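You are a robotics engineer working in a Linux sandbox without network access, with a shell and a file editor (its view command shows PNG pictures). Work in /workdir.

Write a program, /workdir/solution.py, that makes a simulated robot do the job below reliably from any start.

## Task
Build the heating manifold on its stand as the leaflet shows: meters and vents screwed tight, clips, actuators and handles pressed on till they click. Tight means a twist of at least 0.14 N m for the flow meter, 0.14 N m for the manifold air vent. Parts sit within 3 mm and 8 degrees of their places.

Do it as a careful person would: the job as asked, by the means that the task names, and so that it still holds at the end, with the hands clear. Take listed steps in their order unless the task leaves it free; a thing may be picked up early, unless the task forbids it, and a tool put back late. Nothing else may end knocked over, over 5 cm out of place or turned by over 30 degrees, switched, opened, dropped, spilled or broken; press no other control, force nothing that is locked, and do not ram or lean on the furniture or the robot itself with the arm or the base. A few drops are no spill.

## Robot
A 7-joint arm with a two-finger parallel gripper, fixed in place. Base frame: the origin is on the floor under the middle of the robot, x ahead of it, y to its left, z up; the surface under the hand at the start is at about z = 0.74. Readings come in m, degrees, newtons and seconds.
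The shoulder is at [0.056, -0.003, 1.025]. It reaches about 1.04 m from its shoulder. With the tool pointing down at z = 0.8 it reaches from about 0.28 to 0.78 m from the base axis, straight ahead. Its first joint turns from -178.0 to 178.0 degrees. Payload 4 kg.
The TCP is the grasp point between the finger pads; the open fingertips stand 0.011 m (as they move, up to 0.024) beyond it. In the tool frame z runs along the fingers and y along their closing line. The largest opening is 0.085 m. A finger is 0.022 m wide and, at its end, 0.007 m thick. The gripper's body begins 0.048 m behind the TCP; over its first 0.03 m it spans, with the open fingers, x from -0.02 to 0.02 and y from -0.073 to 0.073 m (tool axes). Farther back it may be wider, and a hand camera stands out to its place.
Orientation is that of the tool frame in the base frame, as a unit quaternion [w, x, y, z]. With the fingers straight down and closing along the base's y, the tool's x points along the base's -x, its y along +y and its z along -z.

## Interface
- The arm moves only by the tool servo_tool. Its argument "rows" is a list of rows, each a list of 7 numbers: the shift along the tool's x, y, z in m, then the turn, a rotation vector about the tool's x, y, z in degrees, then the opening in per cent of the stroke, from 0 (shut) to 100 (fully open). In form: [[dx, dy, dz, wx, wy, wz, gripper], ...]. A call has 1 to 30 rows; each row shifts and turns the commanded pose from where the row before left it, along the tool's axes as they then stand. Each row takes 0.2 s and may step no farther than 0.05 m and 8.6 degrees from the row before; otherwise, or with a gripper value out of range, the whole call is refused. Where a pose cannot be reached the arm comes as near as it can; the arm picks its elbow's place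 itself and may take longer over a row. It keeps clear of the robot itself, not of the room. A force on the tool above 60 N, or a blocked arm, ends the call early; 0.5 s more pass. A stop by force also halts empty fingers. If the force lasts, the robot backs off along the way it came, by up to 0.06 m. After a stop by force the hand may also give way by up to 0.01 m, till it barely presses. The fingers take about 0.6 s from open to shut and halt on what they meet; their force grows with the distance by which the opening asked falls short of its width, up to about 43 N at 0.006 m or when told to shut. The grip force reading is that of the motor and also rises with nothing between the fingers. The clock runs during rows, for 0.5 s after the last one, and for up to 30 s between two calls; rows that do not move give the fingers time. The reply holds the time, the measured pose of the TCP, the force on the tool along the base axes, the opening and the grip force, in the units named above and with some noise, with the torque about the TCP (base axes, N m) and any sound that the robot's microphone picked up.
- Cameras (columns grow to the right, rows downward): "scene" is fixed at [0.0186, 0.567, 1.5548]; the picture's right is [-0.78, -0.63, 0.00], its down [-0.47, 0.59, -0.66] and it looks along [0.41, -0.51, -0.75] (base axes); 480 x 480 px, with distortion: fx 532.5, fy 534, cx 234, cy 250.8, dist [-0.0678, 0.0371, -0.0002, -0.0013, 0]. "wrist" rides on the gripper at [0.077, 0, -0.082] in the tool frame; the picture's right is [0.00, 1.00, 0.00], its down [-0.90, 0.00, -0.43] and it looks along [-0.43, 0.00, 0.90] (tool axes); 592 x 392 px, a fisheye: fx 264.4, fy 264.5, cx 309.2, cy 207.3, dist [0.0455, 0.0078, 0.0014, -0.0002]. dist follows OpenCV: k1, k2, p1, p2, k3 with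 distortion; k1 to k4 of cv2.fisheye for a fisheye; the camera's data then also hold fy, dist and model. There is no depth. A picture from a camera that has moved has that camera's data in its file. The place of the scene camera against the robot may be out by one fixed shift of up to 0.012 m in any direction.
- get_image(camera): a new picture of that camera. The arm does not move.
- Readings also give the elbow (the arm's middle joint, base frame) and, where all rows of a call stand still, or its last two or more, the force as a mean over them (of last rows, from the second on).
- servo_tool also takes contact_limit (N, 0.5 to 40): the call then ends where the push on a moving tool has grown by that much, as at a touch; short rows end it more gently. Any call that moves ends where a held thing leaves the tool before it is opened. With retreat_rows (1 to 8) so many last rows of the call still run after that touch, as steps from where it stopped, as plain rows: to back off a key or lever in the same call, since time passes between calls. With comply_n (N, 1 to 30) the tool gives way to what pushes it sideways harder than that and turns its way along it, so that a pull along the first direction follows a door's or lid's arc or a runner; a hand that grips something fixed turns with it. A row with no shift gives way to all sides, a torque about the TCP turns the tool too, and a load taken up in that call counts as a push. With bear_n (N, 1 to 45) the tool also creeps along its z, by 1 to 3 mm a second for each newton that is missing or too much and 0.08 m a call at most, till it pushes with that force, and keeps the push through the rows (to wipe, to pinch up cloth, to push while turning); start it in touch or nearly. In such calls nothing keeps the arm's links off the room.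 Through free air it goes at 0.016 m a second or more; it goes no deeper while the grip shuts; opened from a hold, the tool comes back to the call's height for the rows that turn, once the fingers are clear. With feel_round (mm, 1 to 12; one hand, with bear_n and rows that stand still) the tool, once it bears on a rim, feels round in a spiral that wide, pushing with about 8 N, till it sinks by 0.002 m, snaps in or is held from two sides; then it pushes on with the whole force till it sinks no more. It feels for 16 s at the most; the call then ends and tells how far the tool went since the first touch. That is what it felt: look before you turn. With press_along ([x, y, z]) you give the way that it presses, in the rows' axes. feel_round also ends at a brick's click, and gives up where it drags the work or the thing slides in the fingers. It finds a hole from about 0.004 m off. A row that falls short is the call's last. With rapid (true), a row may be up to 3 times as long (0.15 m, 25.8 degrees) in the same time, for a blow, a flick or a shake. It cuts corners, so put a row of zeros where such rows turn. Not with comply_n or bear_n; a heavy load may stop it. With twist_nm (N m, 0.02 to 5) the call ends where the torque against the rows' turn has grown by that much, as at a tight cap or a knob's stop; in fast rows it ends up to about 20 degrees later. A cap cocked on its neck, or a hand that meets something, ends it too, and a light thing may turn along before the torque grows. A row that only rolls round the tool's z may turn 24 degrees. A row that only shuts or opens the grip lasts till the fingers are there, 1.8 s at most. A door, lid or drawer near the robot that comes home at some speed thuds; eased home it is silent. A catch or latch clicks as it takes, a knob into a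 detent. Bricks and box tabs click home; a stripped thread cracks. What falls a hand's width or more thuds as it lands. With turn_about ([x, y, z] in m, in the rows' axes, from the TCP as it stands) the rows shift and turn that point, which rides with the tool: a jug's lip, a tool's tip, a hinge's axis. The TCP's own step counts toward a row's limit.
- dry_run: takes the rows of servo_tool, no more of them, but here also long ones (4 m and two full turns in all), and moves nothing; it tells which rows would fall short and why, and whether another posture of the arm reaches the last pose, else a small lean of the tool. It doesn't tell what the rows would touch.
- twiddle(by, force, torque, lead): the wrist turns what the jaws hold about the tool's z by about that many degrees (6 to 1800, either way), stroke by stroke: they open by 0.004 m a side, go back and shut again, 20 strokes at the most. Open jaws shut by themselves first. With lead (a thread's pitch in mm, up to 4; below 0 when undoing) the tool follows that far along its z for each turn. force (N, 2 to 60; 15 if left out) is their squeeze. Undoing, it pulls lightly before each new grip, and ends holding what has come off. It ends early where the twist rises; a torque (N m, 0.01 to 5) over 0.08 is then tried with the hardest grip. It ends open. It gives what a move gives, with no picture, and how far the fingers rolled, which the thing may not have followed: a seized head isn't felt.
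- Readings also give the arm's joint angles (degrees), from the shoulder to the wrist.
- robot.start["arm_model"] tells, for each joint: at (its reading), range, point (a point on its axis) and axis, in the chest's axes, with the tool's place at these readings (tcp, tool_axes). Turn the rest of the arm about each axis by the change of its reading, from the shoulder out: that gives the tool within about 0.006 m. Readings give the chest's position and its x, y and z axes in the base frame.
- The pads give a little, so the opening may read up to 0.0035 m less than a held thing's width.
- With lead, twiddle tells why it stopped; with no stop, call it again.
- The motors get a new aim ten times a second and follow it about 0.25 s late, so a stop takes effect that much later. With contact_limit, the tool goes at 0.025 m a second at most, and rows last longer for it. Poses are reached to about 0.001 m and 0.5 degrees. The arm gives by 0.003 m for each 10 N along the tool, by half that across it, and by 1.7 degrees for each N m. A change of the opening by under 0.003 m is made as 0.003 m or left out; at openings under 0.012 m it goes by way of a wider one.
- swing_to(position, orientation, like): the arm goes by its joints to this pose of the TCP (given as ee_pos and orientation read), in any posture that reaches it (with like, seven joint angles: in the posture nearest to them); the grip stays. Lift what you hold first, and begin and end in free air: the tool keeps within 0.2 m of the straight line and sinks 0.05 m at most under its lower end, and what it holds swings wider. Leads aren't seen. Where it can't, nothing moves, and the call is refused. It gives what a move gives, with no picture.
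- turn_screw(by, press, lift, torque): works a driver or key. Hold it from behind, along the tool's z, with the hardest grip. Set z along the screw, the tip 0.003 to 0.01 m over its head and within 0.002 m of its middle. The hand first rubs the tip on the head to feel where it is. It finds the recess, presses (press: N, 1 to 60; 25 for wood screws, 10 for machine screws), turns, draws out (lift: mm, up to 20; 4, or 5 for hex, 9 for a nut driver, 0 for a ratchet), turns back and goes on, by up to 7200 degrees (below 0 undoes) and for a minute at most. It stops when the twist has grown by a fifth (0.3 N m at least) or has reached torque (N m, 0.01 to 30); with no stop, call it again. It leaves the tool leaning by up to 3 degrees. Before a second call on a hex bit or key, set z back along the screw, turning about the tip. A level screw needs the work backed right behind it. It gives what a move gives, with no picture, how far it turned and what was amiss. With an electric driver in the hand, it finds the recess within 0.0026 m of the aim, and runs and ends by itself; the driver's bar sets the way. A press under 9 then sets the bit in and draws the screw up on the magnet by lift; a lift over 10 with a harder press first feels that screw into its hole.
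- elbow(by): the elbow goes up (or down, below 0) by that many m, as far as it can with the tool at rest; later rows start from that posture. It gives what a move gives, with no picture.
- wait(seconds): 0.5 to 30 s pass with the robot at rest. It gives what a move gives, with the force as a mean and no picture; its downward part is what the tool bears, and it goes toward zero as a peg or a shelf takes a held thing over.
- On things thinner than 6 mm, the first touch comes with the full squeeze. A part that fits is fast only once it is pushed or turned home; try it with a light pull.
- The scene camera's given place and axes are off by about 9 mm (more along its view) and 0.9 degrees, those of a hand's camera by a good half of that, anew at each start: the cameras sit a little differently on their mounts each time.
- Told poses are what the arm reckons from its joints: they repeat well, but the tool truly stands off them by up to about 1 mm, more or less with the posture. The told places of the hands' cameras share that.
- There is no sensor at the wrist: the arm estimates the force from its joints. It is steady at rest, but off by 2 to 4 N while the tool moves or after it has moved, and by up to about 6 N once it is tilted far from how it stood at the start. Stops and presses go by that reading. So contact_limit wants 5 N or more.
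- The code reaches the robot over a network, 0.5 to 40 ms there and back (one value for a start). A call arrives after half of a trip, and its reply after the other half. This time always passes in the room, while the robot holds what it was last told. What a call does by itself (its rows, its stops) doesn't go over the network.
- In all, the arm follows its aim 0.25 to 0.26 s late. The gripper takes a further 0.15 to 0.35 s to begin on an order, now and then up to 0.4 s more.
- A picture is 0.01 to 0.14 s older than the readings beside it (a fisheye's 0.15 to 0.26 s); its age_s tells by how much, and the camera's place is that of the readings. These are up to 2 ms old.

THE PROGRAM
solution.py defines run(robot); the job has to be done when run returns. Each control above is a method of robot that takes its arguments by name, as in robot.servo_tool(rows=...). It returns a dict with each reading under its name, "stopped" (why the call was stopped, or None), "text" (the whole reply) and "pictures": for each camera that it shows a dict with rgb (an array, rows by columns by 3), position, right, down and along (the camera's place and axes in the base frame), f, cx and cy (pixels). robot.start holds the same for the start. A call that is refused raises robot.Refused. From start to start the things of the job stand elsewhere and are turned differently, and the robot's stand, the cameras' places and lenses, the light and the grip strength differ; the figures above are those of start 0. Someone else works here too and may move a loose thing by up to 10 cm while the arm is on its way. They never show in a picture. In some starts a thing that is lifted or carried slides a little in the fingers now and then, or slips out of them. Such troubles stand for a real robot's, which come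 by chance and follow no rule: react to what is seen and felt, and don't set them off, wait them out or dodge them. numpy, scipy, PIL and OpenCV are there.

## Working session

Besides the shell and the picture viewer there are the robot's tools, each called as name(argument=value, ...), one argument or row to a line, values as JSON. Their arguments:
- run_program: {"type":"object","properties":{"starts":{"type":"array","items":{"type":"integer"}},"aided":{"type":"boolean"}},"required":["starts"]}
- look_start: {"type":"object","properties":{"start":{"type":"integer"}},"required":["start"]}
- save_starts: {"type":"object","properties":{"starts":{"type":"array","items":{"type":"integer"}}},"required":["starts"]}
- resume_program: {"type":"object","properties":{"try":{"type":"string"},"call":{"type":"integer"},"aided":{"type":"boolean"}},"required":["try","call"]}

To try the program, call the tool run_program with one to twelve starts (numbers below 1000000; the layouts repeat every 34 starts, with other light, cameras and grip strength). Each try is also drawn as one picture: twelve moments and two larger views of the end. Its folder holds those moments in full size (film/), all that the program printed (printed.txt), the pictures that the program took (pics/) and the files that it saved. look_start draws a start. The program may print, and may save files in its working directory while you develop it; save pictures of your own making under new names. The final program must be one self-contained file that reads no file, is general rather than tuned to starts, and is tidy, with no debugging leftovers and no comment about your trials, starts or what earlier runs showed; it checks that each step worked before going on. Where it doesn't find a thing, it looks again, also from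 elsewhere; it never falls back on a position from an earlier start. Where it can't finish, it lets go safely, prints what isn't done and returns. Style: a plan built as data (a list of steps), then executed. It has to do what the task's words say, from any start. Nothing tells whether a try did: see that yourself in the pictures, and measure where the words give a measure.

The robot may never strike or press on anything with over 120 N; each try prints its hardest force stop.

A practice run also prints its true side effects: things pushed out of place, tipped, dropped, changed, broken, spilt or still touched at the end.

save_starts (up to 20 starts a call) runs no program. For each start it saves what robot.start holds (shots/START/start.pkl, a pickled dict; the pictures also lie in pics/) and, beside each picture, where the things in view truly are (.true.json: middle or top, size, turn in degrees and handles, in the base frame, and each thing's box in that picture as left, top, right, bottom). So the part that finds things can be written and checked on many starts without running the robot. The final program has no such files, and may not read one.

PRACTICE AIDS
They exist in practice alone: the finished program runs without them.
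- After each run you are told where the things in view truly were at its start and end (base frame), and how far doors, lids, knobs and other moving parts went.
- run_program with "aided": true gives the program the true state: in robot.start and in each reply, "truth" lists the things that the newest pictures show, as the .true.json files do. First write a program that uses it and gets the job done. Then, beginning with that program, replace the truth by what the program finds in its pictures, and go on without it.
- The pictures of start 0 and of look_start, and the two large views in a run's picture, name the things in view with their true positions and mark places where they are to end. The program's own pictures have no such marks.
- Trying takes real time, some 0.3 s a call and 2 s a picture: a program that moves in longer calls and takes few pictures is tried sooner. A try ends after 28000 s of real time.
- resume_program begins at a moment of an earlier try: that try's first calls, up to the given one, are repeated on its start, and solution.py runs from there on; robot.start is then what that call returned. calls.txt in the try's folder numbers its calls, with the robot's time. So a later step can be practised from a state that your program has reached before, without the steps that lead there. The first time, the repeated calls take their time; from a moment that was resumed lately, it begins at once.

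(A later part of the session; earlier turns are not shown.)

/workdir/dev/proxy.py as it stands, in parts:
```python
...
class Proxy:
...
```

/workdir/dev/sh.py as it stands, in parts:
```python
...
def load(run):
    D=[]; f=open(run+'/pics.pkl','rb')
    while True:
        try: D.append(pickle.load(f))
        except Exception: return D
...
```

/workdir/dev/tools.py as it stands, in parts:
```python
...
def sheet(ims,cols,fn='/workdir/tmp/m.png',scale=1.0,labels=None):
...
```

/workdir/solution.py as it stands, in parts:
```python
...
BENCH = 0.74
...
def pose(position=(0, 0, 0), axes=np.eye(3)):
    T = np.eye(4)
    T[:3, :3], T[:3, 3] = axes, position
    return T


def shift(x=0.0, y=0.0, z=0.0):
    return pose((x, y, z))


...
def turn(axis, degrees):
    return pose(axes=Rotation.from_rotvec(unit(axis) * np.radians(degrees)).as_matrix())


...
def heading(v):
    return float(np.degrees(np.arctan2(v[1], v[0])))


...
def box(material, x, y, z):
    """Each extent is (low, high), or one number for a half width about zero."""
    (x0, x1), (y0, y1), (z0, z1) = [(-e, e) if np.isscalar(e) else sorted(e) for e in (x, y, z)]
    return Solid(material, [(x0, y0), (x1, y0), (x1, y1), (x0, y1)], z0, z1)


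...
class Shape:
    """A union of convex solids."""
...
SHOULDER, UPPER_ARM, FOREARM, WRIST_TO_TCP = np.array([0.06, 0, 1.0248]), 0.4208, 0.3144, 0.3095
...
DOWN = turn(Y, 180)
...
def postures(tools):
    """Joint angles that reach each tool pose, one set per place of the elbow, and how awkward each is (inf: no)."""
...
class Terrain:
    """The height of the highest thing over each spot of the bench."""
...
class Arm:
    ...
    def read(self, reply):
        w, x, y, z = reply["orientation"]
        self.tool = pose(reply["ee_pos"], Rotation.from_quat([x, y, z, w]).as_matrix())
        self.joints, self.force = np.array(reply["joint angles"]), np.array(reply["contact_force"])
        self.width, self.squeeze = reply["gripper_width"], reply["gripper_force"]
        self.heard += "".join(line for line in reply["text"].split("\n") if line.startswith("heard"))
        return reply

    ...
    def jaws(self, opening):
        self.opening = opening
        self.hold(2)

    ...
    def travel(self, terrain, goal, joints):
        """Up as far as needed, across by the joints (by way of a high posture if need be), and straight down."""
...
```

```bash
cd /workdir && cat src/d_arm.py src/e_plan.py
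```

```text
# ---------------------------------------------------------------- the arm's postures

SHOULDER, UPPER_ARM, FOREARM, WRIST_TO_TCP = np.array([0.06, 0, 1.0248]), 0.4208, 0.3144, 0.3095
JOINT_LOW, JOINT_HIGH = np.array([[-175, -126, -175, 6, -175, -117, -175], [175, 126, 175, 145, 175, 117, 175]])
FLANGE = np.diag([-1.0, -1, 1])
DOWN = turn(Y, 180)


def spun(axis, radians):
    K, a = np.cross(np.eye(3), axis), np.asarray(radians)[..., None, None]
    return np.eye(3) + np.sin(a) * K + (1 - np.cos(a)) * (K @ K)


def tool_and_forearm(joints):
    """Tool poses, and points along the forearm, for an array of joint angles."""
    q = np.radians(joints).T
    upper = spun(Z, q[0]) @ spun(Y, q[1])
    fore = upper @ spun(Z, -q[2]) @ spun(Y, q[3])
    hand = fore @ spun(Z, -q[4]) @ spun(Y, q[5]) @ spun(Z, -q[6]) @ FLANGE
    forearm = (SHOULDER + UPPER_ARM * upper[:, :, 2])[:, None] + np.linspace(0, FOREARM, 8)[:, None] * fore[:, None, :, 2]
    T = np.tile(np.eye(4), (len(joints), 1, 1))
    T[:, :3, :3], T[:, :3, 3] = hand, forearm[:, -1] + WRIST_TO_TCP * hand[:, :, 2]
    return T, forearm


def postures(tools):
    """Joint angles that reach each tool pose, one set per place of the elbow, and how awkward each is (inf: no)."""
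    swivel, shoulder, wrist = np.array(list(itertools.product(range(-45, 46, 15), (1, -1), (1, -1)))).T
    to = (tools[:, :3, 3] - WRIST_TO_TCP * tools[:, :3, 2] - SHOULDER)[:, None]
    d, u = np.linalg.norm(to, axis=-1), unit(to)
    up = unit(Z - u * u[..., 2:])
    lift = np.arccos(((UPPER_ARM ** 2 + d * d - FOREARM ** 2) / (2 * UPPER_ARM * d)).clip(-1, 1))[..., None]
    s = np.radians(swivel)[:, None]
    e = u * np.cos(lift) + np.sin(lift) * (up * np.cos(s) + np.cross(u, up) * np.sin(s))
    q1, q2 = np.arctan2(shoulder * e[..., 1], shoulder * e[..., 0]), shoulder * np.arccos(e[..., 2].clip(-1, 1))
    upper = spun(Z, q1) @ spun(Y, q2)
    f = np.einsum("nkji,nkj->nki", upper, to - e * UPPER_ARM)
    q3 = -np.arctan2(f[..., 1], f[..., 0])
    q4 = np.arccos(((d * d - UPPER_ARM ** 2 - FOREARM ** 2) / (2 * UPPER_ARM * FOREARM)).clip(-1, 1)) + 0 * q3
    M = (upper @ spun(Z, -q3) @ spun(Y, q4)).swapaxes(-1, -2) @ (tools[:, None, :3, :3] @ FLANGE)
    q5, q6 = -np.arctan2(wrist * M[..., 1, 2], wrist * M[..., 0, 2]), wrist * np.arccos(M[..., 2, 2].clip(-1, 1))
    q = np.degrees(np.stack([q1, q2, q3, q4, q5, q6, -np.arctan2(wrist * M[..., 2, 1], -wrist * M[..., 2, 0])], -1))
    room = np.minimum(q - JOINT_LOW, JOINT_HIGH - q).min(-1)
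    cost = np.abs(swivel) / 45 + np.abs(q[..., 2]) / 120 + (np.abs(q[..., 4]) / 130) ** 2 + 2 * ramp(-room, -22, -4) ** 2
    return q, np.where((room > 4) & (e[..., 0] > -0.15), cost, np.inf)


def plumb_postures(tools, rise):
    """The best posture at each tool pose that also serves for a straight move up by rise, and its awkwardness."""
    (q, low), (above, high) = postures(tools), postures(shift(z=rise) @ tools)
    cost = np.where(np.abs(above - q).max(-1) < 60, np.maximum(low, high), np.inf)
    best = np.arange(len(tools)), cost.argmin(1)
    return q[best], cost[best]


def nearest_posture(tool, joints):
    q, cost = (a[0] for a in postures(tool[None]))
    cost = cost + np.abs(q - joints).sum(1) / 40
    return q[cost.argmin()] if np.isfinite(cost.min()) else None


# ---------------------------------------------------------------- the hand and what is in its way

STROKE = 0.085


def fingertip(width):
    """How far the fingertips stand beyond the TCP."""
    return float(np.interp(width, [0, 0.021, 0.042, 0.06, 0.085], [0.024, 0.0235, 0.0215, 0.018, 0.011]))


@functools.lru_cache(None)
def finger_shapes(width_mm):
    """The fingers and the links behind them."""
    h, tip, wide = width_mm / 2, fingertip(width_mm * MM) / MM, 61 + 12 * width_mm / 85
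    finger = [(h, tip), (h + 7, tip), (h + 13.5, tip - 12), (h + 13.5, tip - 42), (h, tip - 42)]
    link = [(h + 2, tip - 39), (h + 16, tip - 39), (h + 32, tip - 48), (wide, -62), (wide, -85), (4, -85), (4, -55)]
    link = cv2.convexHull(np.float32(link))[:, 0]
    return [Shape([Solid("vague", np.array(side) * (k, 1), -half, half, "x") for k in (1, -1)])
            for side, half in ((finger, 11), (link, 19.5))]


HAND_BODY = Shape([box("vague", 21, 42, (-100, -48)), rod("vague", 80, -140, -85, sides=12),
                   rod("vague", 96, -350, -140, sides=12), box("vague", (-55, -30), 19, (-122, -82)),
                   box("vague", (30, 100), 16, (-116, -80)), box("vague", (35, 82), 48, (-167, -138))])


@functools.lru_cache(None)
def hand_points(narrow_mm, wide_mm):
    """Points on the fingers and on the rest of the hand, as it opens from one width to the other."""
    (fingers, links), (open_fingers, open_links) = finger_shapes(narrow_mm), finger_shapes(wide_mm)
    return (np.vstack([fingers.skin(4), open_fingers.skin(4)]),
            np.vstack([links.skin(14), open_links.skin(14), HAND_BODY.skin(14)]))


class Terrain:
    """The height of the highest thing over each spot of the bench."""
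    CELL, CORNER, SIZE = 0.002, np.array([-0.2, -1.1]), (750, 1100)

    def __init__(self, bodies):
        self.heights, self.swollen = np.full(self.SIZE, BENCH, np.float32), {}
        for shape, T in bodies:
            for solid in shape.solids:
                cells = self.cells(apply(T, solid.corners))
                (i0, j0), (i1, j1) = np.min(cells, 1), np.max(cells, 1) + 1
                xy = np.stack(np.mgrid[i0:i1, j0:j1], -1) * self.CELL + self.CORNER
                n = solid.normals @ T[:3, :3].T
                z = (solid.offsets + n @ T[:3, 3] + 0.5 * MM - xy @ n[:, :2].T) / np.where(abs(n[:, 2]) < 1e-6, 1e-6, n[:, 2])
                upper = n[:, 2] > -1e-6
                top = z[..., upper].min(-1)
                patch = self.heights[i0:i1, j0:j1]
                np.maximum(patch, np.where(top >= z[..., ~upper].max(-1), top, 0), out=patch)

    def cells(self, points):
        return tuple(((points[..., k] - self.CORNER[k]) / self.CELL + 0.5).astype(int).clip(0, self.SIZE[k] - 1) for k in (0, 1))

    def under(self, points, margin_mm=0):
        """The greatest height within a margin of each point."""
        if margin_mm not in self.swollen:
            n = int(margin_mm * MM / self.CELL) * 2 + 1
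            self.swollen[margin_mm] = cv2.dilate(self.heights, cv2.getStructuringElement(cv2.MORPH_ELLIPSE, (n, n)))
        return self.swollen[margin_mm][self.cells(points)]

    def gap(self, tools, points, margin_mm):
        """For each tool pose, how far points that ride with it stay above all things within a margin."""
        placed = points.astype(np.float32) @ np.float32(tools[:, :3, :3]).swapaxes(1, 2) + np.float32(tools[:, None, :3, 3])
        return (placed[..., 2] - self.under(placed, margin_mm)).min(1)

    def arm_clear(self, joints):
        forearm = tool_and_forearm(joints)[1]
        return (forearm[..., 2] - self.under(forearm, 60)).min(1) > 0.06

    def strain(self, tools, narrow, wide, rise=0.06):
        """How tight and awkward it is to lower the hand to each pose (inf: it can't be done), and its joint angles."""
        fingers, body = hand_points(round(narrow / MM), round(wide / MM))
        cost, joints = np.full(len(tools), np.inf), np.zeros((len(tools), 7))
        k = np.arange(len(tools))
        for points, margin, least in ((fingers[::25], 2, 1.2), (body[::25], 8, 5), (fingers, 2, 1.2), (body, 8, 5)):
            k = k[self.gap(tools[k], points, margin) > least * MM]
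        if len(k):
            joints[k], cost[k] = plumb_postures(tools[k], rise)
            k = k[np.isfinite(cost[k])]
        if len(k):
            cost[k] += np.where(self.arm_clear(joints[k]), 0, np.inf) + 0.5 * (self.gap(tools[k], body, 14) < 14 * MM)
            cost[k] += 1.5 * (self.gap(tools[k], fingers, 4) < MM) + 0.5 * (self.gap(tools[k], fingers, 8) < MM)
        return cost, joints


# ---------------------------------------------------------------- moving

class Setback(Exception):
    """Something did not go as planned; the step is tried anew from what the cameras then show."""


class Arm:
    def __init__(self, robot):
        self.robot, self.heard, self.load = robot, "", np.zeros((0, 3))
        self.read(robot.start)
        self.aim, self.opening = self.tool, self.width

    def read(self, reply):
        w, x, y, z = reply["orientation"]
        self.tool = pose(reply["ee_pos"], Rotation.from_quat([x, y, z, w]).as_matrix())
        self.joints, self.force = np.array(reply["joint angles"]), np.array(reply["contact_force"])
        self.width, self.squeeze = reply["gripper_width"], reply["gripper_force"]
        self.heard += "".join(line for line in reply["text"].split("\n") if line.startswith("heard"))
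        return reply

    def rows(self, steps, **options):
        grip = float(np.clip(self.opening / STROKE * 100, 0, 100))
        return self.read(self.robot.servo_tool(rows=[[*map(float, step), grip] for step in steps], **options))

    def hold(self, count=2, **options):
        return self.rows([np.zeros(6)] * count, **options)

    def jaws(self, opening):
        self.opening = opening
        self.hold(2)

    def move(self, goal, step=0.03, **options):
        """Straight to a pose. Returns why it was stopped, or None."""
        way = goal[:3, 3] - self.aim[:3, 3]
        spin = Rotation.from_matrix(self.aim[:3, :3].T @ goal[:3, :3]).as_rotvec()
        n = int(np.clip(max(np.linalg.norm(way) / step, np.degrees(np.linalg.norm(spin)) / 6) + 1, 1, 29))
        axes = self.aim[:3, :3] @ Rotation.from_rotvec(np.outer(np.arange(n), spin / n)).as_matrix()
        steps = [np.r_[way / n @ R, np.degrees(spin / n)] for R in axes]
        stopped = self.rows(steps + [np.zeros(6)], **options)["stopped"]
        astray = np.linalg.norm(self.tool[:3, 3] - goal[:3, 3]) > 3 * MM
        self.aim = self.tool if stopped or astray else goal
        return stopped

    def rise(self, height, step=0.015):
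        goal = shift(z=height) @ self.tool
        self.move(shift(z=height) @ self.aim, step)
        if goal[2, 3] - self.tool[2, 3] > 4 * MM:
            self.move(goal, step)

    def settle(self, goal):
        """To a nearby pose in free air, as exactly as the joints' steps allow."""
        self.move(goal, 0.01)
        for _ in range(5):
            miss = goal[:3, 3] - self.tool[:3, 3]
            if np.linalg.norm(miss[:2]) < 0.35 * MM and abs(miss[2]) < MM:
                return
            if np.linalg.norm(miss) > 4 * MM:
                raise Setback("the hand does not get to its place")
            self.move(pose(0.7 * miss) @ self.aim)

    def lower(self, depth, force=7):
        """Straight down till it touches, by depth at the most. Returns whether it touched."""
        return bool(self.move(shift(z=-depth) @ self.aim, 0.003, contact_limit=force))

    def swing(self, goal, joints):
        x, y, z, w = Rotation.from_matrix(goal[:3, :3]).as_quat()
        reply = self.read(self.robot.swing_to(position=goal[:3, 3].tolist(), orientation=[w, x, y, z], like=joints.tolist()))
        self.aim = self.tool if reply["stopped"] else goal
        if reply["stopped"]:
            raise Setback(reply["stopped"])

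    def swing_clear(self, terrain, start, end, snug):
        """Whether the joints may go straight from start to end; snug allows less room near both ends."""
        joints = np.linspace(start, end, int(np.abs(end - start).max() / (1 if snug else 2.5)) + 3)
        tools = tool_and_forearm(joints)[0]
        p = tools[:, :3, 3]
        chord = unit(p[-1] - p[0])
        if p[:, 2].min() < min(p[0, 2], p[-1, 2]) - 0.04 or np.linalg.norm(np.cross(p - p[0], chord), axis=1).max() > 0.17:
            return False
        fingers, body = hand_points(round(self.width / MM), round(self.width / MM))
        points = np.vstack([fingers[::12], body[::3], self.load])
        near = snug & (np.minimum(np.linalg.norm(p - p[0], axis=1), np.linalg.norm(p - p[-1], axis=1)) < 0.07)
        return (terrain.arm_clear(joints).all() and (terrain.gap(tools[~near], points, 24) > 0.018).all()
                and (terrain.gap(tools[near], points, 8) > 0.01).all())

    def travel(self, terrain, goal, joints):
        """Up as far as needed, across by the joints (by way of a high posture if need be), and straight down."""
        def ladder(tool, q):
            for height in np.arange(8) * 0.04:
                near = nearest_posture(shift(z=height) @ tool, q)
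                if height and (near is None or np.abs(near - q).max() > 50):
                    return
                q = near if height else q
                yield height, q

        def route(ends, snug):
            pairs = sorted(itertools.product(ladder(self.tool, self.joints), ends), key=lambda p: p[0][0] + p[1][0])
            return next((p for p in pairs if self.swing_clear(terrain, p[0][1], p[1][1], snug)), None)

        def ways():
            ends = list(ladder(goal, joints))
            here, there = (heading(T[:3, 3] - WRIST_TO_TCP * T[:3, 2] - SHOULDER) for T in (self.tool, goal))
            stops = [np.array([here + s * (there - here), *posture, self.joints[6] + s * (joints[6] - self.joints[6])])
                     for s in (0.5, 1, 0) for posture in ((12, 0, 85, 0, 83), (30, 0, 50, 0, 100))]
            for snug in (False, True):
                yield goal, route(ends, snug)
                for q in stops:
                    if any(self.swing_clear(terrain, q, end, snug) for _, end in ends):
                        yield tool_and_forearm(q[None])[0][0], route([(0, q)], snug)
            yield tool_and_forearm(stops[4][None])[0][0], route([(0, stops[4])], True)

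        joints = nearest_posture(goal, joints)
        for _ in range(0 if joints is None else 6):
            target, way = next(((target, way) for target, way in ways() if way), (None, None))
            if way is None:
                break
            (up, _), (down, q) = way
            if up:
                self.rise(up, 0.025)
                continue
            self.swing(shift(z=down) @ target, q)
            if down and self.move(goal):
                break
            if target is goal:
                return
        raise Setback("no free way for the arm")


# ---------------------------------------------------------------- choosing grasps and places

MOST_LEAN = 58
PLAY = 6 * MM


@dataclass
class Grasp:
    """The tool's pose in the part's frame, the part's width there, and how the hand gets to it where the part lies."""
    G: np.ndarray
    width: float
    cost: float
    opening: float = 0.0
    joints: np.ndarray = None


@dataclass
class Move:
    """A grasp, and the pose to which the part is taken with it."""
    grasp: Grasp
    T: np.ndarray
    joints: np.ndarray
    cost: float


@functools.lru_cache(None)
def grasp_table(kind):
    """All grasps that the part's own shape allows: tool poses, widths, costs and a number for each attitude."""
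    rows = []
    for rank, (axis, point, width) in enumerate(kind.grips):
        side = X if axis is Z else np.cross(axis, -Z)
        fingers, links = finger_shapes(round(width + 3))
        skin, tip = kind.shape.skin(4), fingertip(width * MM) / MM
        for pitch, roll in itertools.product(range(0, 360, 5), (0, 180)):
            attitude = at(*point) @ pose(axes=np.c_[side, axis, np.cross(side, axis)]) @ turn(Y, pitch) @ turn(Z, roll)
            for depth, offset in itertools.product((3, 5, 8, 12), (0, -3, 3, -6, 6)):
                G = attitude @ at(offset, 0, depth - tip)
                inside = apply(inverse(G), skin)
                if inside[:, 2].min() > -0.04 and fingers.outside(inside).min() > 0 and links.outside(inside).min() > 0:
                    cost = 0.15 * rank + 3 / min(depth, 11 - abs(offset)) + 0.03 * abs(offset) - 0.01 * depth
                    rows.append((G, width * MM, cost, pitch + roll / 180 + 400 * round(width)))
    G, width, cost, attitude = (np.array(column) for column in zip(*rows))
    n = max(kind.spins // 2, 1)
    return ((spins_of(kind, np.eye(4))[:n, None] @ G).reshape(-1, 4, 4), np.tile(width, n), np.tile(cost, n),
            (attitude * n + np.arange(n)[:, None]).ravel().astype(int))


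def lean_of(axes):
    """The angle between the tool's z and straight down, for an array of poses."""
    return np.degrees(np.arccos(-axes[..., 2, 2].clip(-1, 1)))


def grasps(thing, terrain, rest=np.eye(4), lean=MOST_LEAN, most=16):
    """The best ways to pick a thing up that let the hand lean by lean at most once the thing is turned to a rest."""
    G, width, cost, attitude = grasp_table(thing.kind)
    k = np.nonzero(-G[:, :3, 2] @ rest[2, :3] > np.cos(np.radians(lean + 1)))[0]
    tools, after = thing.T @ G[k], rest @ G[k]
    cost = cost[k] + (lean_of(tools) / 80) ** 2 + (lean_of(after) / 80) ** 2 + 2 * np.abs(tools[:, 2, 1]) + 2 * np.abs(after[:, 2, 1])
    order = np.argsort(cost)
    order = order[(lean_of(tools[order]) < MOST_LEAN) & (np.abs(tools[order, 2, 1]) < 0.55)]
    found = {}
    for batch in np.array_split(order, len(order) // 800 + 1):
        for w, play in itertools.product(set(width[k[batch]]), (PLAY, PLAY * 0.6)):
            some = np.array([i for i in batch[width[k[batch]] == w] if attitude[k[i]] not in found], int)
            strain, joints = terrain.strain(tools[some], w, w + 2 * play)
            for j in np.argsort(strain + cost[some])[:np.isfinite(strain).sum()]:
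                i = some[j]
                found.setdefault(attitude[k[i]], Grasp(G[k[i]], w, cost[i] + strain[j] + (play < PLAY), w + 2 * play, joints[j]))
        if len(found) >= 2 * most:
            break
    return sorted(found.values(), key=lambda grasp: grasp.cost)[:most]


def moves(picks, goals, costs, terrain):
    """The ways to take the part to one of the goal poses with one of the grasps, the best first."""
    found = []
    for grasp in picks:
        tools = goals @ grasp.G
        k = np.nonzero((lean_of(tools) < MOST_LEAN) & (np.abs(tools[:, 2, 1]) < 0.55))[0]
        strain, joints = terrain.strain(tools[k], grasp.width, grasp.width + PLAY * 1.4)
        total = grasp.cost + strain + costs[k] + np.abs(joints - grasp.joints).sum(1) / 600
        found += [Move(grasp, goals[k[i]], joints[i], total[i]) for i in np.nonzero(np.isfinite(total))[0]]
    return sorted(found, key=lambda move: move.cost)


def spins_of(kind, T):
    return np.array([T @ turn(Z, 360 * k / kind.spins) for k in range(kind.spins)])


def levelled(kind, T):
    """The same pose of a round part, but named so that its x is level; a ring's z points up."""
    if kind is RING and T[2, 2] < -0.5:
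        T = T @ pose(kind.shape.centre) @ UPSIDE_DOWN @ pose(-kind.shape.centre)
    return T @ turn(Z, -heading((T[2, 1], T[2, 0]))) if kind.spins > 2 and abs(T[2, 2]) < 0.8 else T


def free_spots(stand, terrain):
    """Bare places on the bench, beside the stand and in easy reach, and how unhandy each is."""
    grid = np.array(list(itertools.product(np.arange(-0.48, 0.49, 0.04), np.arange(-0.16, 0.17, 0.04), [0])))
    spots = apply(stand, grid[np.abs(grid[:, 0]) > 0.22])
    reach = np.linalg.norm((spots - SHOULDER)[:, :2], axis=1)
    cost = (np.abs(reach - 0.52) / 0.14) ** 2 + (terrain.under(spots, 60) > BENCH + MM)
    good = (terrain.under(spots, 44) < BENCH + MM) & (reach < 0.7)
    return spots[good], cost[good]


def move_to_seat(thing, seat, terrain):
    lean = 0 if thing.kind.stands else MOST_LEAN
    goals = spins_of(thing.kind, seat)
    return next(iter(moves(grasps(thing, terrain, lean=lean), goals, np.zeros(len(goals)), terrain)), None)


def move_to_bench(thing, rest, stand, terrain, will_do, later=None):
    """The best move to a free spot, in a rest, from which the thing will do; later is the terrain there, if not as now."""
    picks = grasps(thing, terrain, rest)
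    spots, costs = free_spots(stand, later or terrain)
    costs = costs + 2 * np.linalg.norm(spots - thing.centre, axis=1)
    yaws, tried = range(0, 360, 30), []
    for batch in np.array_split(np.argsort(costs), len(spots) // 12 + 1):
        goals = np.array([thing.kind.resting(rest, spot, yaw) for spot in spots[batch] for yaw in yaws]).reshape(-1, 4, 4)
        for move in moves(picks, goals, np.repeat(costs[batch], len(yaws)), later or terrain):
            if not any(np.abs(move.T[:3, :3] - T[:3, :3]).max() < 0.1 and np.abs(move.T - T)[:3, 3].max() < 0.07 for T in tried):
                if will_do(Thing(thing.kind, move.T)):
                    return move
                tried.append(move.T)
                if len(tried) > 30:
                    return None
    return None


def move_toward_seat(thing, seat, stand, terrain):
    """A move that leaves the thing where one move fewer takes it to its seat: stood upright, or laid more handily."""
    kind = thing.kind

    def seatable(there):
        return move_to_seat(there, seat, terrain)

    def raisable(there):
        return move_to_bench(there, kind.rests[0], stand, terrain, lambda _: True)

    move = move_to_bench(thing, kind.rests[0], stand, terrain, seatable)
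    if move is None and kind.stands:
        move = move_to_bench(thing, kind.rests[1], stand, terrain, raisable)
    return move
```

```bash
cd /workdir && cat dev/proxy.py dev/x0.py dev/x2.py dev/mk.sh dev/lg.sh dev/sh.py dev/lib.py dev/dims.py dev/tools.py; ls shots/0 shots/0/pics; ls runs | tail -30
```

```text
import pickle
STD=('time_s','ee_pos','orientation','contact_force','moment','gripper_width','gripper_force','joint angles','elbow','chest position','chest axes','mean force',"joints allow a turn about the tool's z of",'stops so far','truth')
LOG=open('log.txt','w')
def log(*a): print(*a,file=LOG,flush=True)
class Proxy:
    def __init__(s,robot): s.r=robot; s.start=robot.start; s.Refused=robot.Refused; s.n=0; s.last=robot.start; s.D=[]; s.f=open('pics.pkl','wb')
    def __getattr__(s,name):
        def call(**kw):
            import sys
            f=sys._getframe(1); names=[]
            while f and len(names)<5:
                if f.f_code.co_name not in ('rows','call','<lambda>','<genexpr>'): names.append(f.f_code.co_name)
                f=f.f_back
            who='<'.join(n for n in names[:3])
            try: r=getattr(s.r,name)(**kw)
            except s.Refused as e: log('REFUSED',name,who,e); raise
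            s.n+=1
            if name=='get_image':
                pickle.dump(dict(tag=who,pic=r['pictures'][kw['camera']],p=np.array(s.last['ee_pos']),w=s.last['gripper_width'],n=s.n,truth=r.get('truth')),s.f); s.f.flush(); s.D.append(0)
                log(s.n,'PIC',len(s.D)-1,who); return r
            s.last=r
            ex=[l for l in r['text'].split('\n') if l.split(':')[0] not in STD]
            if name!='wait' or ex: log(s.n,name[:5],who,r['time_s'],np.round(np.array(r['ee_pos'])*1000,1),'F',r['contact_force'],'w',r['gripper_width'],r['gripper_force'],*['%s=%s'%x for x in kw.items() if x[0] in('bear_n','feel_round','by')],*[e.replace('the force on the tool changed by as much as was asked','TOUCH').split('; the commanded pose now')[0][:330] for e in ex])
            return r
        return call
MOUNT3=pose(np.array([74.1,3.16,-76.32])*MM,CAMERA[:3,:3]@Rotation.from_rotvec([-0.02,-0.08,0.23],degrees=True).as_matrix())
S3=pose((.5243,-.04916,.74))@turn(Z,-89.94)
BAR3={c:S3@at(0,BAR_Y[c],BAR_Z[c]) for c in BAR_Y}
def th(k,r,x,y,yaw): return Thing(k,k.resting(k.rests[r],(x*MM,y*MM,.74),yaw))
LEAF=Shape([Solid('white',[(205,0),(380,0),(380,270)],-260,260,'x'),box('white',900,(500,600),(0,900))])
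class Ex:
    def __init__(s,robot):
        s.robot=Proxy(robot); s.arm=Arm(s.robot)
        s.fixed=[Thing(STAND,S3)]+[Thing(BARS[c],BAR3[c]) for c in BARS]+[th(CRADLE,0,335,134.5,90),th(CRADLE,0,335,-245.5,90),th(HOLDERS[0],0,594.5,211.8,90),th(HOLDERS[1],0,471.4,325,90)]
        s.p=dict(r1=th(RING,0,535,243,0),r2=th(RING,0,393.8,444.1,0),r3=th(RING,0,272.3,42.2,0),c1=th(CLIP,1,348,358,44),c2=th(CLIP,1,551.7,400.6,-4.2),c3=th(CLIP,1,465.8,-421.4,-12.7),c4=th(CLIP,1,258,-172,-72),
          m1=th(METER,0,488.7,149,123.7),m2=th(METER,0,658.8,130.2,-3),m3=th(METER,0,675,62,-81),a1=th(ACTUATOR,1,619.4,-362.4,87.7),a2=th(ACTUATOR,1,586,-248,91),a3=th(ACTUATOR,1,688,1,8),
          v1=th(VENT,0,722.1,214.2,335),v2=th(VENT,0,410,238,0),hb=th(HANDLES['blue'],1,546.9,-423.4,12.2),hr=th(HANDLES['red'],1,404.7,-250.5,-46.1))
    def terrain(s,*without): return Terrain([t.body for t in s.fixed+list(s.p.values()) if t not in without]+[(LEAF,S3)])
    def look(s):
        s.arm.read(s.robot.wait(seconds=0.5)); return View(s.robot.get_image(camera='wrist')['pictures']['wrist'],s.arm.tool[:3,3],s.arm.width,MOUNT3)
    def fingers(s,v): return [(x,v.tool) for x in finger_shapes(round(v.width/MM))]
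    def pick(s,t,g):
        a=s.arm; a.jaws(g.opening); P=t.T@g.G; a.travel(s.terrain(),shift(z=.05)@P,g.joints); v=s.look()
        T,q=fit(t.kind.shape,t.T,[v],(3,3,0,0,0,5),s.fingers,(10,5,3)); log('  refit',round(q,2),np.round((apply(T,t.kind.shape.centre)-t.centre)*1000,1)); 
        if q>0.25: t.T=T
        P=t.T@g.G; a.settle(shift(z=.03)@P); a.lower(.03); a.hold(); P=a.tool; a.jaws(max(0,g.width-.012)); a.hold(3); G=inverse(t.T)@P; a.rise(.02,.005); a.rise(.04)
        H=inverse(G); H=shift(y=-(H@inverse(inverse(g.G)))[1,3])@H; return s.inhand(t,H)
    def inhand(s,t,H):
        v=s.look(); T,q=fit(t.kind.shape,v.tool@H,[v],(3,.5,3,.5,8,.5),s.fingers,(8,4,3),v.tool[:3,:3]); H2=inverse(v.tool)@T; c=t.kind.shape.centre
        log('  inhand',round(q,2),np.round((apply(H2,c)-apply(H,c))*1000,1),np.round(Rotation.from_matrix((H2@inverse(H))[:3,:3]).as_rotvec(degrees=True),1)); s.H2=H2
        s.arm.load=apply(H,t.kind.shape.skin(14)); return H
    def carry(s,t,m,H,above=.02):
        a=s.arm; P=m.T@inverse(H); a.travel(s.terrain(t),shift(z=above+.02)@P,m.joints); s.inhand(t,H); a.settle(shift(z=above)@P); 
        a.lower(above+.004); a.hold(3); log('  set: above goal by',np.round((a.tool[:3,3]-P[:3,3])*1000,1)); t.T=a.tool@H; s.look()
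    def release(s,g):
        s.arm.jaws(g.width+.008); s.arm.load=np.zeros((0,3)); s.arm.rise(.06); s.look()
    def bring(s,t,seat,above=.02,off=(0,0)):
        for i in range(4):
            t.T=levelled(t.kind,t.T); te=s.terrain(t); m=move_to_seat(t,seat,te); last=m is not None
            m=m or move_toward_seat(t,seat,S3,te)
            log('PLAN',t.kind.name,last,'cost %.1f'%m.cost,'lean',int(lean_of(t.T@m.grasp.G)),int(lean_of(m.T@m.grasp.G)),'w',m.grasp.width,np.round(m.T[:3,3]*1000),np.round(m.grasp.joints),np.round(m.joints))
            if last: m.T=at(*off)@m.T
            H=s.pick(t,m.grasp); s.carry(t,m,H,above if last else .02); s.release(m.grasp)
            if last: return m
            t.T=m.T
    def press(s,T,top,forces=(10,15,20,25,30,35,40,45)):
        a=s.arm; te=s.terrain(); tools=np.array([T@at(0,0,top+24)@turn(Z,y)@DOWN for y in range(0,360,90)]); c,q=te.strain(shift(z=.012)@tools,0,0); P=tools[c.argmin()]
        a.jaws(0); a.travel(te,shift(z=.03)@P,q[c.argmin()]); a.settle(shift(z=.015)@P); a.lower(.018,6); a.heard=''; log('  press home z',P[2,3]*1000)
        for f in forces:
            a.hold(8,bear_n=f)
            if a.heard: break
        a.rise(.05); s.look()
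def screw(e,t,S):
    a=e.arm; t.T=S@at(0,0,(t.T[2,3]-S[2,3])/MM); te=e.terrain(t); g=grasps(t,te,lean=0)[0]; a.jaws(g.opening); P=t.T@g.G; a.travel(e.terrain(),shift(z=.05)@P,g.joints); e.look(); a.settle(shift(z=.03)@P); a.lower(.03)
    for i in range(4):
        r=a.read(e.robot.twiddle(by=1080,force=15,torque=0.2,lead=1.5))
        if r['stopped']: break
    e.look(); a.aim=a.tool; a.opening=a.width; a.rise(.06)
def run(robot):
    e=Ex(robot); a=e.arm; p=e.p; p['hr'].T=BAR3['red']@at(STEM_X,0,23); p['m1'].T=BAR3['red']@at(0,0,16); p['r1'].T=BAR3['red']@at(0,0,40)
    t=p['v1']; S=BAR3['blue']@at(VENT_X,0,16); e.bring(t,S,.025); screw(e,t,S)
    t=p['a1']; S=BAR3['blue']@at(0,0,20); e.bring(t,S); e.press(S,50)
    r=e.robot.get_image(camera='scene'); log(r.get('truth'))
#!/bin/bash
cd /workdir; cat src/[a-e]_*.py dev/proxy.py dev/x0.py dev/$1.py > solution.py
#!/bin/bash
cat $(ls -d /workdir/runs/* | tail -1)/log.txt | grep -v -e "wait  " "$@" | cut -c1-330
import pickle,sys,glob
sys.path.insert(0,'/workdir')
from dev.tools import sheet
def load(run):
    D=[]; f=open(run+'/pics.pkl','rb')
    while True:
        try: D.append(pickle.load(f))
        except Exception: return D
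if __name__=='__main__':
    a=sys.argv[1:]; run=sorted(glob.glob('/workdir/runs/*'))[-1]
    if a and '_' in a[0]: run=glob.glob('/workdir/runs/'+a.pop(0)+'*')[0]
    full=a and a[0]=='f' and a.pop(0)
    D=load(run); k=[int(x) for x in a] or range(len(D))
    sheet([D[i]['pic']['rgb'] if full else D[i]['pic']['rgb'][60:380,130:490] for i in k],3 if full else 4,labels=['%d %s'%(i,D[i]['tag'][5:]) for i in k],scale=0.9 if full else 1)
import sys,pickle,glob,time,json; sys.path.insert(0,'/workdir')
for f in sorted(glob.glob('/workdir/src/*.py')): exec(compile(open(f).read(),f,'exec'))
from dev.tools import sheet
np.set_printoptions(precision=2,suppress=True,linewidth=170)
import sys,pickle; sys.path.insert(0,'/workdir')
from dev.lib import *
from dev.tools import sheet
np.set_printoptions(precision=2,suppress=True,linewidth=170)
def mkview(d,mount=CAMERA): return View(d['pic'],d['p'],d['w'],mount)
def fingers(v):
    w=v.width/MM/2
    s=[]
    for k in (1,-1):
        s+=[box('vague',13,(k*(w-2),k*(w+15)),(-35,26 if w<30 else 14)),box('vague',20,(k*(w-8),k*80),(-80,-22))]
    return (Shape(s),v.tool)
def fitall(objs,views,P,free,mount,fit_mount=True,reaches=(8,5,3,3,3),verbose=True):
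    """objs: dicts(make(P)->Shape,T,dof sigma(6),views idx)"""
    P=dict(P)
    for reach in reaches:
        rows=[];O=[];S=[];tag=[]
        shapes=[o['make'](P) for o in objs]
        n=6+6*len(objs)+len(free)
        for k,o in enumerate(objs):
            sh=shapes[k]; T=o['T']; c=apply(T,sh.centre); o['c']=c
            ds=[]
            for f in free:
                s2=o['make']({**P,f:P[f]+0.1}); d=(s2.edges-sh.edges)/0.1
                ds.append(d if np.abs(d).max()>0 else None)
            for i in o['views']:
                v=views[i]; v.set_mount(mount)
                oth=[(shapes[j],objs[j]['T']) for j in range(len(objs)) if j!=k and not objs[j].get('hand')]
                if o.get('hand'): Tk=v.tool@T; oth=[]
                else: Tk=T; oth.append(fingers(v))
                p,g,off,sc,e=observe(sh,Tk,v,oth,reach)
                J=np.zeros((len(p),n))
                J[:,:3]=-g@v.T[:3,:3]; J[:,3:6]=-np.cross(p-v.eye,g)@v.T[:3,:3]
                if not o.get('hand'): J[:,6+6*k:9+6*k]=g; J[:,9+6*k:12+6*k]=np.cross(p-c,g)
                pl=apply(inverse(Tk),p); E=sh.edges[e]; t=(np.linalg.norm(pl-E[:,0],axis=1)/np.linalg.norm(E[:,1]-E[:,0],axis=1))[:,None]
                for j,d in enumerate(ds):
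                    if d is not None: J[:,6+6*len(objs)+j]=(((d[e,0]*(1-t)+d[e,1]*t)@Tk[:3,:3].T)*g).sum(1)
                rows.append(J);O.append(off);S.append(sc);tag+=[(k,i)]*len(p)
        sig=np.r_[[0.01]*3+[0.02]*3 if fit_mount else [1e-7]*6,np.concatenate([o['dof'] for o in objs]),[1.0]*len(free)]
        x,sup=agree(np.vstack(rows),np.vstack(O),np.vstack(S),1/sig**2,np.zeros(n),reach/2)
        mount=mount@nudged(np.eye(4),x[:6],np.zeros(3))
        for k,o in enumerate(objs): o['T']=nudged(o['T'],x[6+6*k:12+6*k],o['c'])
        for j,f in enumerate(free): P[f]+=x[6+6*len(objs)+j]
    tag=np.array(tag)
    if verbose:
        print('mount',mount[:3,3]*1000,np.degrees(Rotation.from_matrix(CAMERA[:3,:3].T@mount[:3,:3]).as_rotvec()))
        for k,o in enumerate(objs): print(o.get('name'),'sup %.2f'%sup[tag[:,0]==k].mean(),(tag[:,0]==k).sum(),'origin',o['T'][:3,3]*1000,'centre',apply(o['T'],shapes[k].centre)*1000,'ypr',Rotation.from_matrix(o['T'][:3,:3]).as_euler('ZYX',degrees=True))
        print({f:round(float(P[f]),2) for f in free})
    for v in views: v.set_mount(mount)
    return P,mount
def overlay(v,bodies,focus=None,zoom=3,size=None,others=()):
    im=cv2.resize(v.rgb.astype(np.uint8),None,fx=zoom,fy=zoom,interpolation=cv2.INTER_CUBIC); allp=[]
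    for k,(sh,T) in enumerate(bodies):
        p,uv,nn,ch,e=outline(sh,T,v,[b for j,b in enumerate(bodies) if j!=k]+list(others))
        if len(p)==0: continue
        off,sc=edge_profiles(v,uv,nn,ch,3); sup=(sc*np.exp(-0.5*(off/0.9)**2)).max(1)
        for q,s in zip((uv+0.5)*zoom-0.5,sup): cv2.circle(im,tuple(np.round(q).astype(int)),1,(0,255,0) if s>0.3 else (255,0,255),-1)
        if focus is None or k==focus: allp.append((uv+.5)*zoom)
    if not allp: return im[:10,:10]
    a=np.vstack(allp); lo=np.maximum(a.min(0)-15,0).astype(int); hi=(a.max(0)+15).astype(int)
    im=im[lo[1]:hi[1],lo[0]:hi[0]]
    if size: f=size/max(im.shape[:2]); im=cv2.resize(im,None,fx=f,fy=f,interpolation=cv2.INTER_AREA if f<1 else cv2.INTER_LINEAR)
    return im
import sys; sys.path.insert(0,'/workdir')
from dev.base import *
np.set_printoptions(precision=4,suppress=True,linewidth=170)
def sheet(ims,cols,fn='/workdir/tmp/m.png',scale=1.0,labels=None):
    ims=[np.ascontiguousarray(i) for i in ims]
    if scale!=1: ims=[cv2.resize(i,None,fx=scale,fy=scale,interpolation=cv2.INTER_CUBIC if scale>1 else cv2.INTER_AREA) for i in ims]
    ims=[np.dstack([i]*3) if i.ndim==2 else i.copy() for i in ims]
    h=max(i.shape[0] for i in ims); w=max(i.shape[1] for i in ims)
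    rows=(len(ims)+cols-1)//cols; out=np.zeros((rows*h,cols*w,3),np.uint8)
    for k,i in enumerate(ims):
        if labels is not None: cv2.putText(i,str(labels[k]),(3,14),0,0.5,(255,255,0),1,cv2.LINE_AA)
        out[k//cols*h:k//cols*h+i.shape[0],k%cols*w:k%cols*w+i.shape[1]]=i
    cv2.imwrite(fn,out[...,::-1])
def mkcam(d,x):
    c=Cam(d['pic']); c.pos=c.pos+d['R']@x[:3]; c.R=d['R']@Rot.from_rotvec(x[3:6]).as_matrix()@d['R'].T@c.R; return c
def plane(c,o,ex,ey,xr,yr,res=0.25,grid=10,gamma=0.8):
    """rectify onto plane o+u*ex+v*ey (mm ranges), v up"""
    u,v=np.meshgrid(np.arange(xr[0],xr[1],res),np.arange(yr[1],yr[0],-res))
    P=np.array(o)+u[...,None]*np.array(ex)/1000+v[...,None]*np.array(ey)/1000
    uv=c.project(P).astype(np.float32); im=cv2.remap(c.rgb,uv[...,0],uv[...,1],cv2.INTER_CUBIC)
    im=(255*(im/255.)**gamma).astype(np.uint8); ov=im.copy()
    if grid:
        xs=[x for x in range(int(xr[0]),int(xr[1])) if x%grid==0]; ys=[y for y in range(int(yr[0]),int(yr[1])) if y%grid==0]
        for x in xs: cv2.line(ov,(round((x-xr[0])/res),0),(round((x-xr[0])/res),im.shape[0]),(0,255,0),1)
        for y in ys: cv2.line(ov,(0,round((yr[1]-y)/res)),(im.shape[1],round((yr[1]-y)/res)),(0,255,0),1)
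        im=cv2.addWeighted(im,0.7,ov,0.3,0)
        for x in xs: cv2.putText(im,str(x),(round((x-xr[0])/res)-8,im.shape[0]-4),0,0.35,(255,255,0),1,cv2.LINE_AA)
        for y in ys: cv2.putText(im,str(y),(1,round((yr[1]-y)/res)+4),0,0.35,(255,255,0),1,cv2.LINE_AA)
    return im
shots/0:
pics
start.pkl

shots/0/pics:
000_scene.json
000_scene.png
000_scene.true.json
000_wrist.json
000_wrist.png
000_wrist.true.json
002_start1
004_start0
005_start3
006_start3
007_start7
008_start3
009_start3
010_start3
011_start3
012_start3
013_start3
014_start3
015_start3
016_start3
017_start3
018_start3
```

View /workdir/start0/pics/000_scene.png

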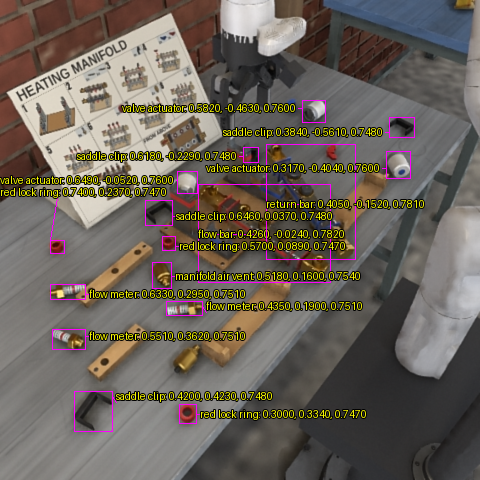

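```bash
cd /workdir && python3 - <<'E'
import json,collections,numpy as np
for s in [0,5]:
    print(json.dumps(json.load(open(f'shots/{s}/pics/000_wrist.true.json')))[:1200])
names=collections.Counter()
for s in range(34):
    T={}
    for c in ('scene','wrist'):
        d=json.load(open(f'shots/{s}/pics/000_{c}.true.json'))
        d=d if isinstance(d,list) else d.get('things',d)
        for t in d: names[t['name']]+=1
print(names)
E
```

```text
{"time_s": 0.0, "things": [{"name": "flow bar", "centre": [0.426, -0.024, 0.782], "size": [0.305, 0.04, 0.073], "yaw": 178.0, "tilt": 5, "foot_top_z": [0.732, 0.833], "box": [283, 5, 321, 243]}, {"name": "return bar", "centre": [0.405, -0.152, 0.781], "size": [0.305, 0.04, 0.073], "yaw": -25.0, "tilt": 5, "foot_top_z": [0.731, 0.832], "box": [159, -2, 263, 219]}, {"name": "red lock ring", "centre": [0.3, 0.334, 0.747], "size": [0.025, 0.025, 0.014], "yaw": 1.0, "tilt": 0, "foot_top_z": [0.74, 0.754], "box": [513, 51, 536, 75]}, {"name": "red lock ring", "centre": [0.74, 0.237, 0.747], "size": [0.025, 0.025, 0.014], "yaw": 74.0, "tilt": 0, "foot_top_z": [0.74, 0.754]}, {"name": "red lock ring", "centre": [0.57, 0.089, 0.747], "size": [0.025, 0.025, 0.014], "yaw": -113.0, "tilt": 0, "foot_top_z": [0.74, 0.754], "box": [363, 206, 380, 224]}, {"name": "saddle clip", "centre": [0.646, 0.037, 0.748], "size": [0.016, 0.051, 0.036], "yaw": -9.0, "tilt": 90, "foot_top_z": [0.74, 0.756], "box": [321, 241, 355, 266]}, {"name": "saddle clip", "centre": [0.42, 0.423, 0.748], "size": [0.016, 0.051, 0.036], "yaw": 11.0, "tilt": 90, "foot_top_z": [0.74, 0.756], "box": [533, 124, 564, 155]}, {"name
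{"time_s": 0.0, "things": [{"name": "flow bar", "centre": [0.285, 0.392, 0.782], "size": [0.305, 0.04, 0.073], "yaw": -90.0, "tilt": 0, "foot_top_z": [0.746, 0.819], "box": [405, 45, 558, 102]}, {"name": "return bar", "centre": [0.488, 0.034, 0.776], "size": [0.305, 0.04, 0.073], "yaw": 171.0, "tilt": 0, "foot_top_z": [0.74, 0.813], "box": [266, 87, 305, 256]}, {"name": "red lock ring", "centre": [0.489, 0.596, 0.747], "size": [0.025, 0.025, 0.014], "yaw": -118.0, "tilt": 0, "foot_top_z": [0.74, 0.754], "box": [527, 173, 539, 186]}, {"name": "red lock ring", "centre": [0.548, 0.737, 0.747], "size": [0.025, 0.025, 0.014], "yaw": -45.0, "tilt": 0, "foot_top_z": [0.74, 0.754], "box": [556, 198, 566, 209]}, {"name": "red lock ring", "centre": [0.358, 0.298, 0.747], "size": [0.025, 0.025, 0.014], "yaw": -16.0, "tilt": 0, "foot_top_z": [0.74, 0.754], "box": [422, 99, 439, 114]}, {"name": "saddle clip", "centre": [0.339, 0.43, 0.748], "size": [0.016, 0.051, 0.036], "yaw": -179.0, "tilt": 90, "foot_top_z": [0.74, 0.756], "box": [475, 91, 507, 117]}, {"name": "saddle clip", "centre": [0.215, 0.325, 0.748], "size": [0.016, 0.051, 0.036], "yaw": 13.0, "tilt": 90, "foot_top_z": [0.74, 0.756], 
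Counter({'saddle clip': 272, 'red lock ring': 204, 'flow meter': 204, 'valve actuator': 204, 'flow bar': 68, 'return bar': 68, 'manifold air vent': 68})
```

```bash
cd /workdir && python3 - <<'E'
from dev.lib import *
ims=[]
for s in range(0,34,3):
    d=pickle.load(open(f'shots/{s}/start.pkl','rb'))
    ims.append(d['pictures']['scene']['rgb'])
sheet(ims,4,labels=list(range(0,34,3)),scale=0.8)
E
```

```text
(no output)
```

View /workdir/tmp/m.png

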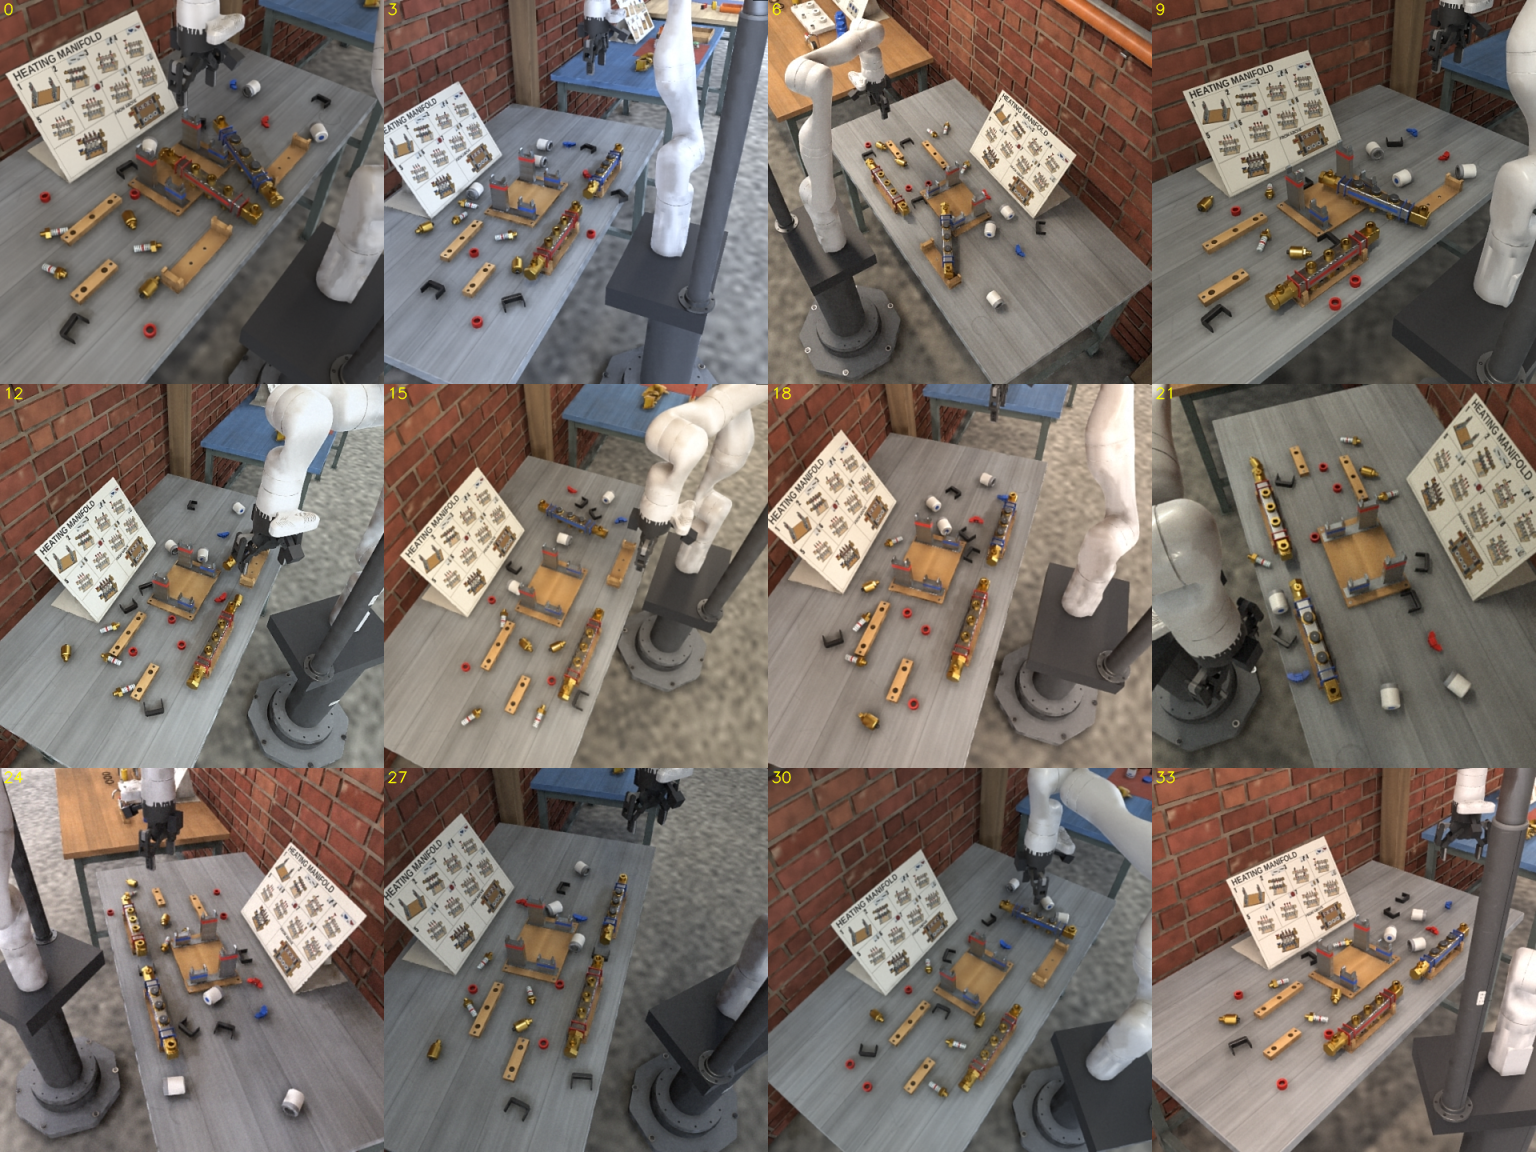

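```bash
cd /workdir && python3 - <<'E'
import json,collections,numpy as np
P=[]
for s in range(34):
    d=json.load(open(f'shots/{s}/pics/000_scene.true.json'))['things']
    c=np.array([t['centre'] for t in d]); az=np.degrees(np.arctan2(c[:,1],c[:,0]-0.06)); r=np.hypot(c[:,0]-.06,c[:,1])
    P.append(np.c_[az,r])
    print(s,int(az.min()),int(az.max()),round(r.min(),2),round(r.max(),2),end=' | ')
P=np.vstack(P)
print()
for lo in range(-100,100,20):
    k=(P[:,0]>=lo)&(P[:,0]<lo+20)
    if k.any(): print(lo,k.sum(),P[k,1].min().round(2),P[k,1].max().round(2))
E
```

```text
0 -59 54 0.37 0.72 | 1 -58 45 0.29 0.66 | 2 -56 46 0.34 0.66 | 3 -46 52 0.22 0.7 | 4 3 99 0.36 0.78 | 5 -37 64 0.31 0.88 | 6 -55 48 0.29 0.77 | 7 -30 52 0.31 0.71 | 8 -28 43 0.39 0.85 | 9 -47 54 0.3 0.66 | 10 -26 52 0.32 0.78 | 11 -61 42 0.25 0.76 | 12 6 96 0.35 0.8 | 13 -33 47 0.26 0.65 | 14 -50 49 0.33 0.78 | 15 -27 73 0.42 0.9 | 16 -42 46 0.36 0.84 | 17 -54 36 0.34 0.75 | 18 -48 50 0.33 0.71 | 19 -43 53 0.33 0.69 | 20 0 90 0.39 0.74 | 21 9 89 0.33 0.8 | 22 -42 49 0.3 0.7 | 23 -59 56 0.26 0.68 | 24 -9 93 0.35 0.82 | 25 -61 45 0.27 0.79 | 26 -63 48 0.21 0.81 | 27 5 87 0.4 0.81 | 28 -3 95 0.36 0.75 | 29 21 102 0.37 0.71 | 30 -97 -1 0.33 0.78 | 31 -3 83 0.43 0.87 | 32 -63 43 0.24 0.68 | 33 6 92 0.37 0.83 | 
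-100 4 0.56 0.78
-80 5 0.53 0.65
-60 30 0.26 0.81
-40 64 0.25 0.79
-20 60 0.31 0.85
0 96 0.22 0.83
20 119 0.21 0.83
40 87 0.3 0.88
60 52 0.36 0.9
80 26 0.39 0.76
```

```bash
cd /workdir && cat > dev/s1.py <<'E'
def lookout(azimuth, reach, lean, height):
    return pose(SHOULDER * [1, 1, 0]) @ turn(Z, azimuth) @ shift(reach, 0, height) @ turn(Y, -lean) @ DOWN
def run(robot):
    c=np.mean([t['centre'] for t in robot.start['truth']],0) if isinstance(robot.start['truth'],list) else np.mean([t['centre'] for t in robot.start['truth']['things']],0)
    mid=heading(c-SHOULDER)
    robot=Proxy(robot); a=Arm(robot); a.jaws(0); te=Terrain([(Shape([box('vague',(0,1200),1000,(0,160))]),shift(z=BENCH))])
    P=[lookout(az,.40,10,1.02) for az in range(-96,97,24) if abs(az)<50 or abs(az-mid)<72]+[lookout(az,.60,25,1.04) for az in range(108,-109,-24) if abs(az-mid)<72]
    for T in P:
        q,cost=postures(T[None]); a.travel(te,T,q[0,cost[0].argmin()]); a.read(robot.wait(seconds=.5)); robot.get_image(camera='wrist')
E
cat > dev/mk.sh <<'E'
#!/bin/bash
cd /workdir; cat src/[a-z]_*.py dev/proxy.py dev/$1.py > solution.py
E
dev/mk.sh s1
```

```text
(no output)
```

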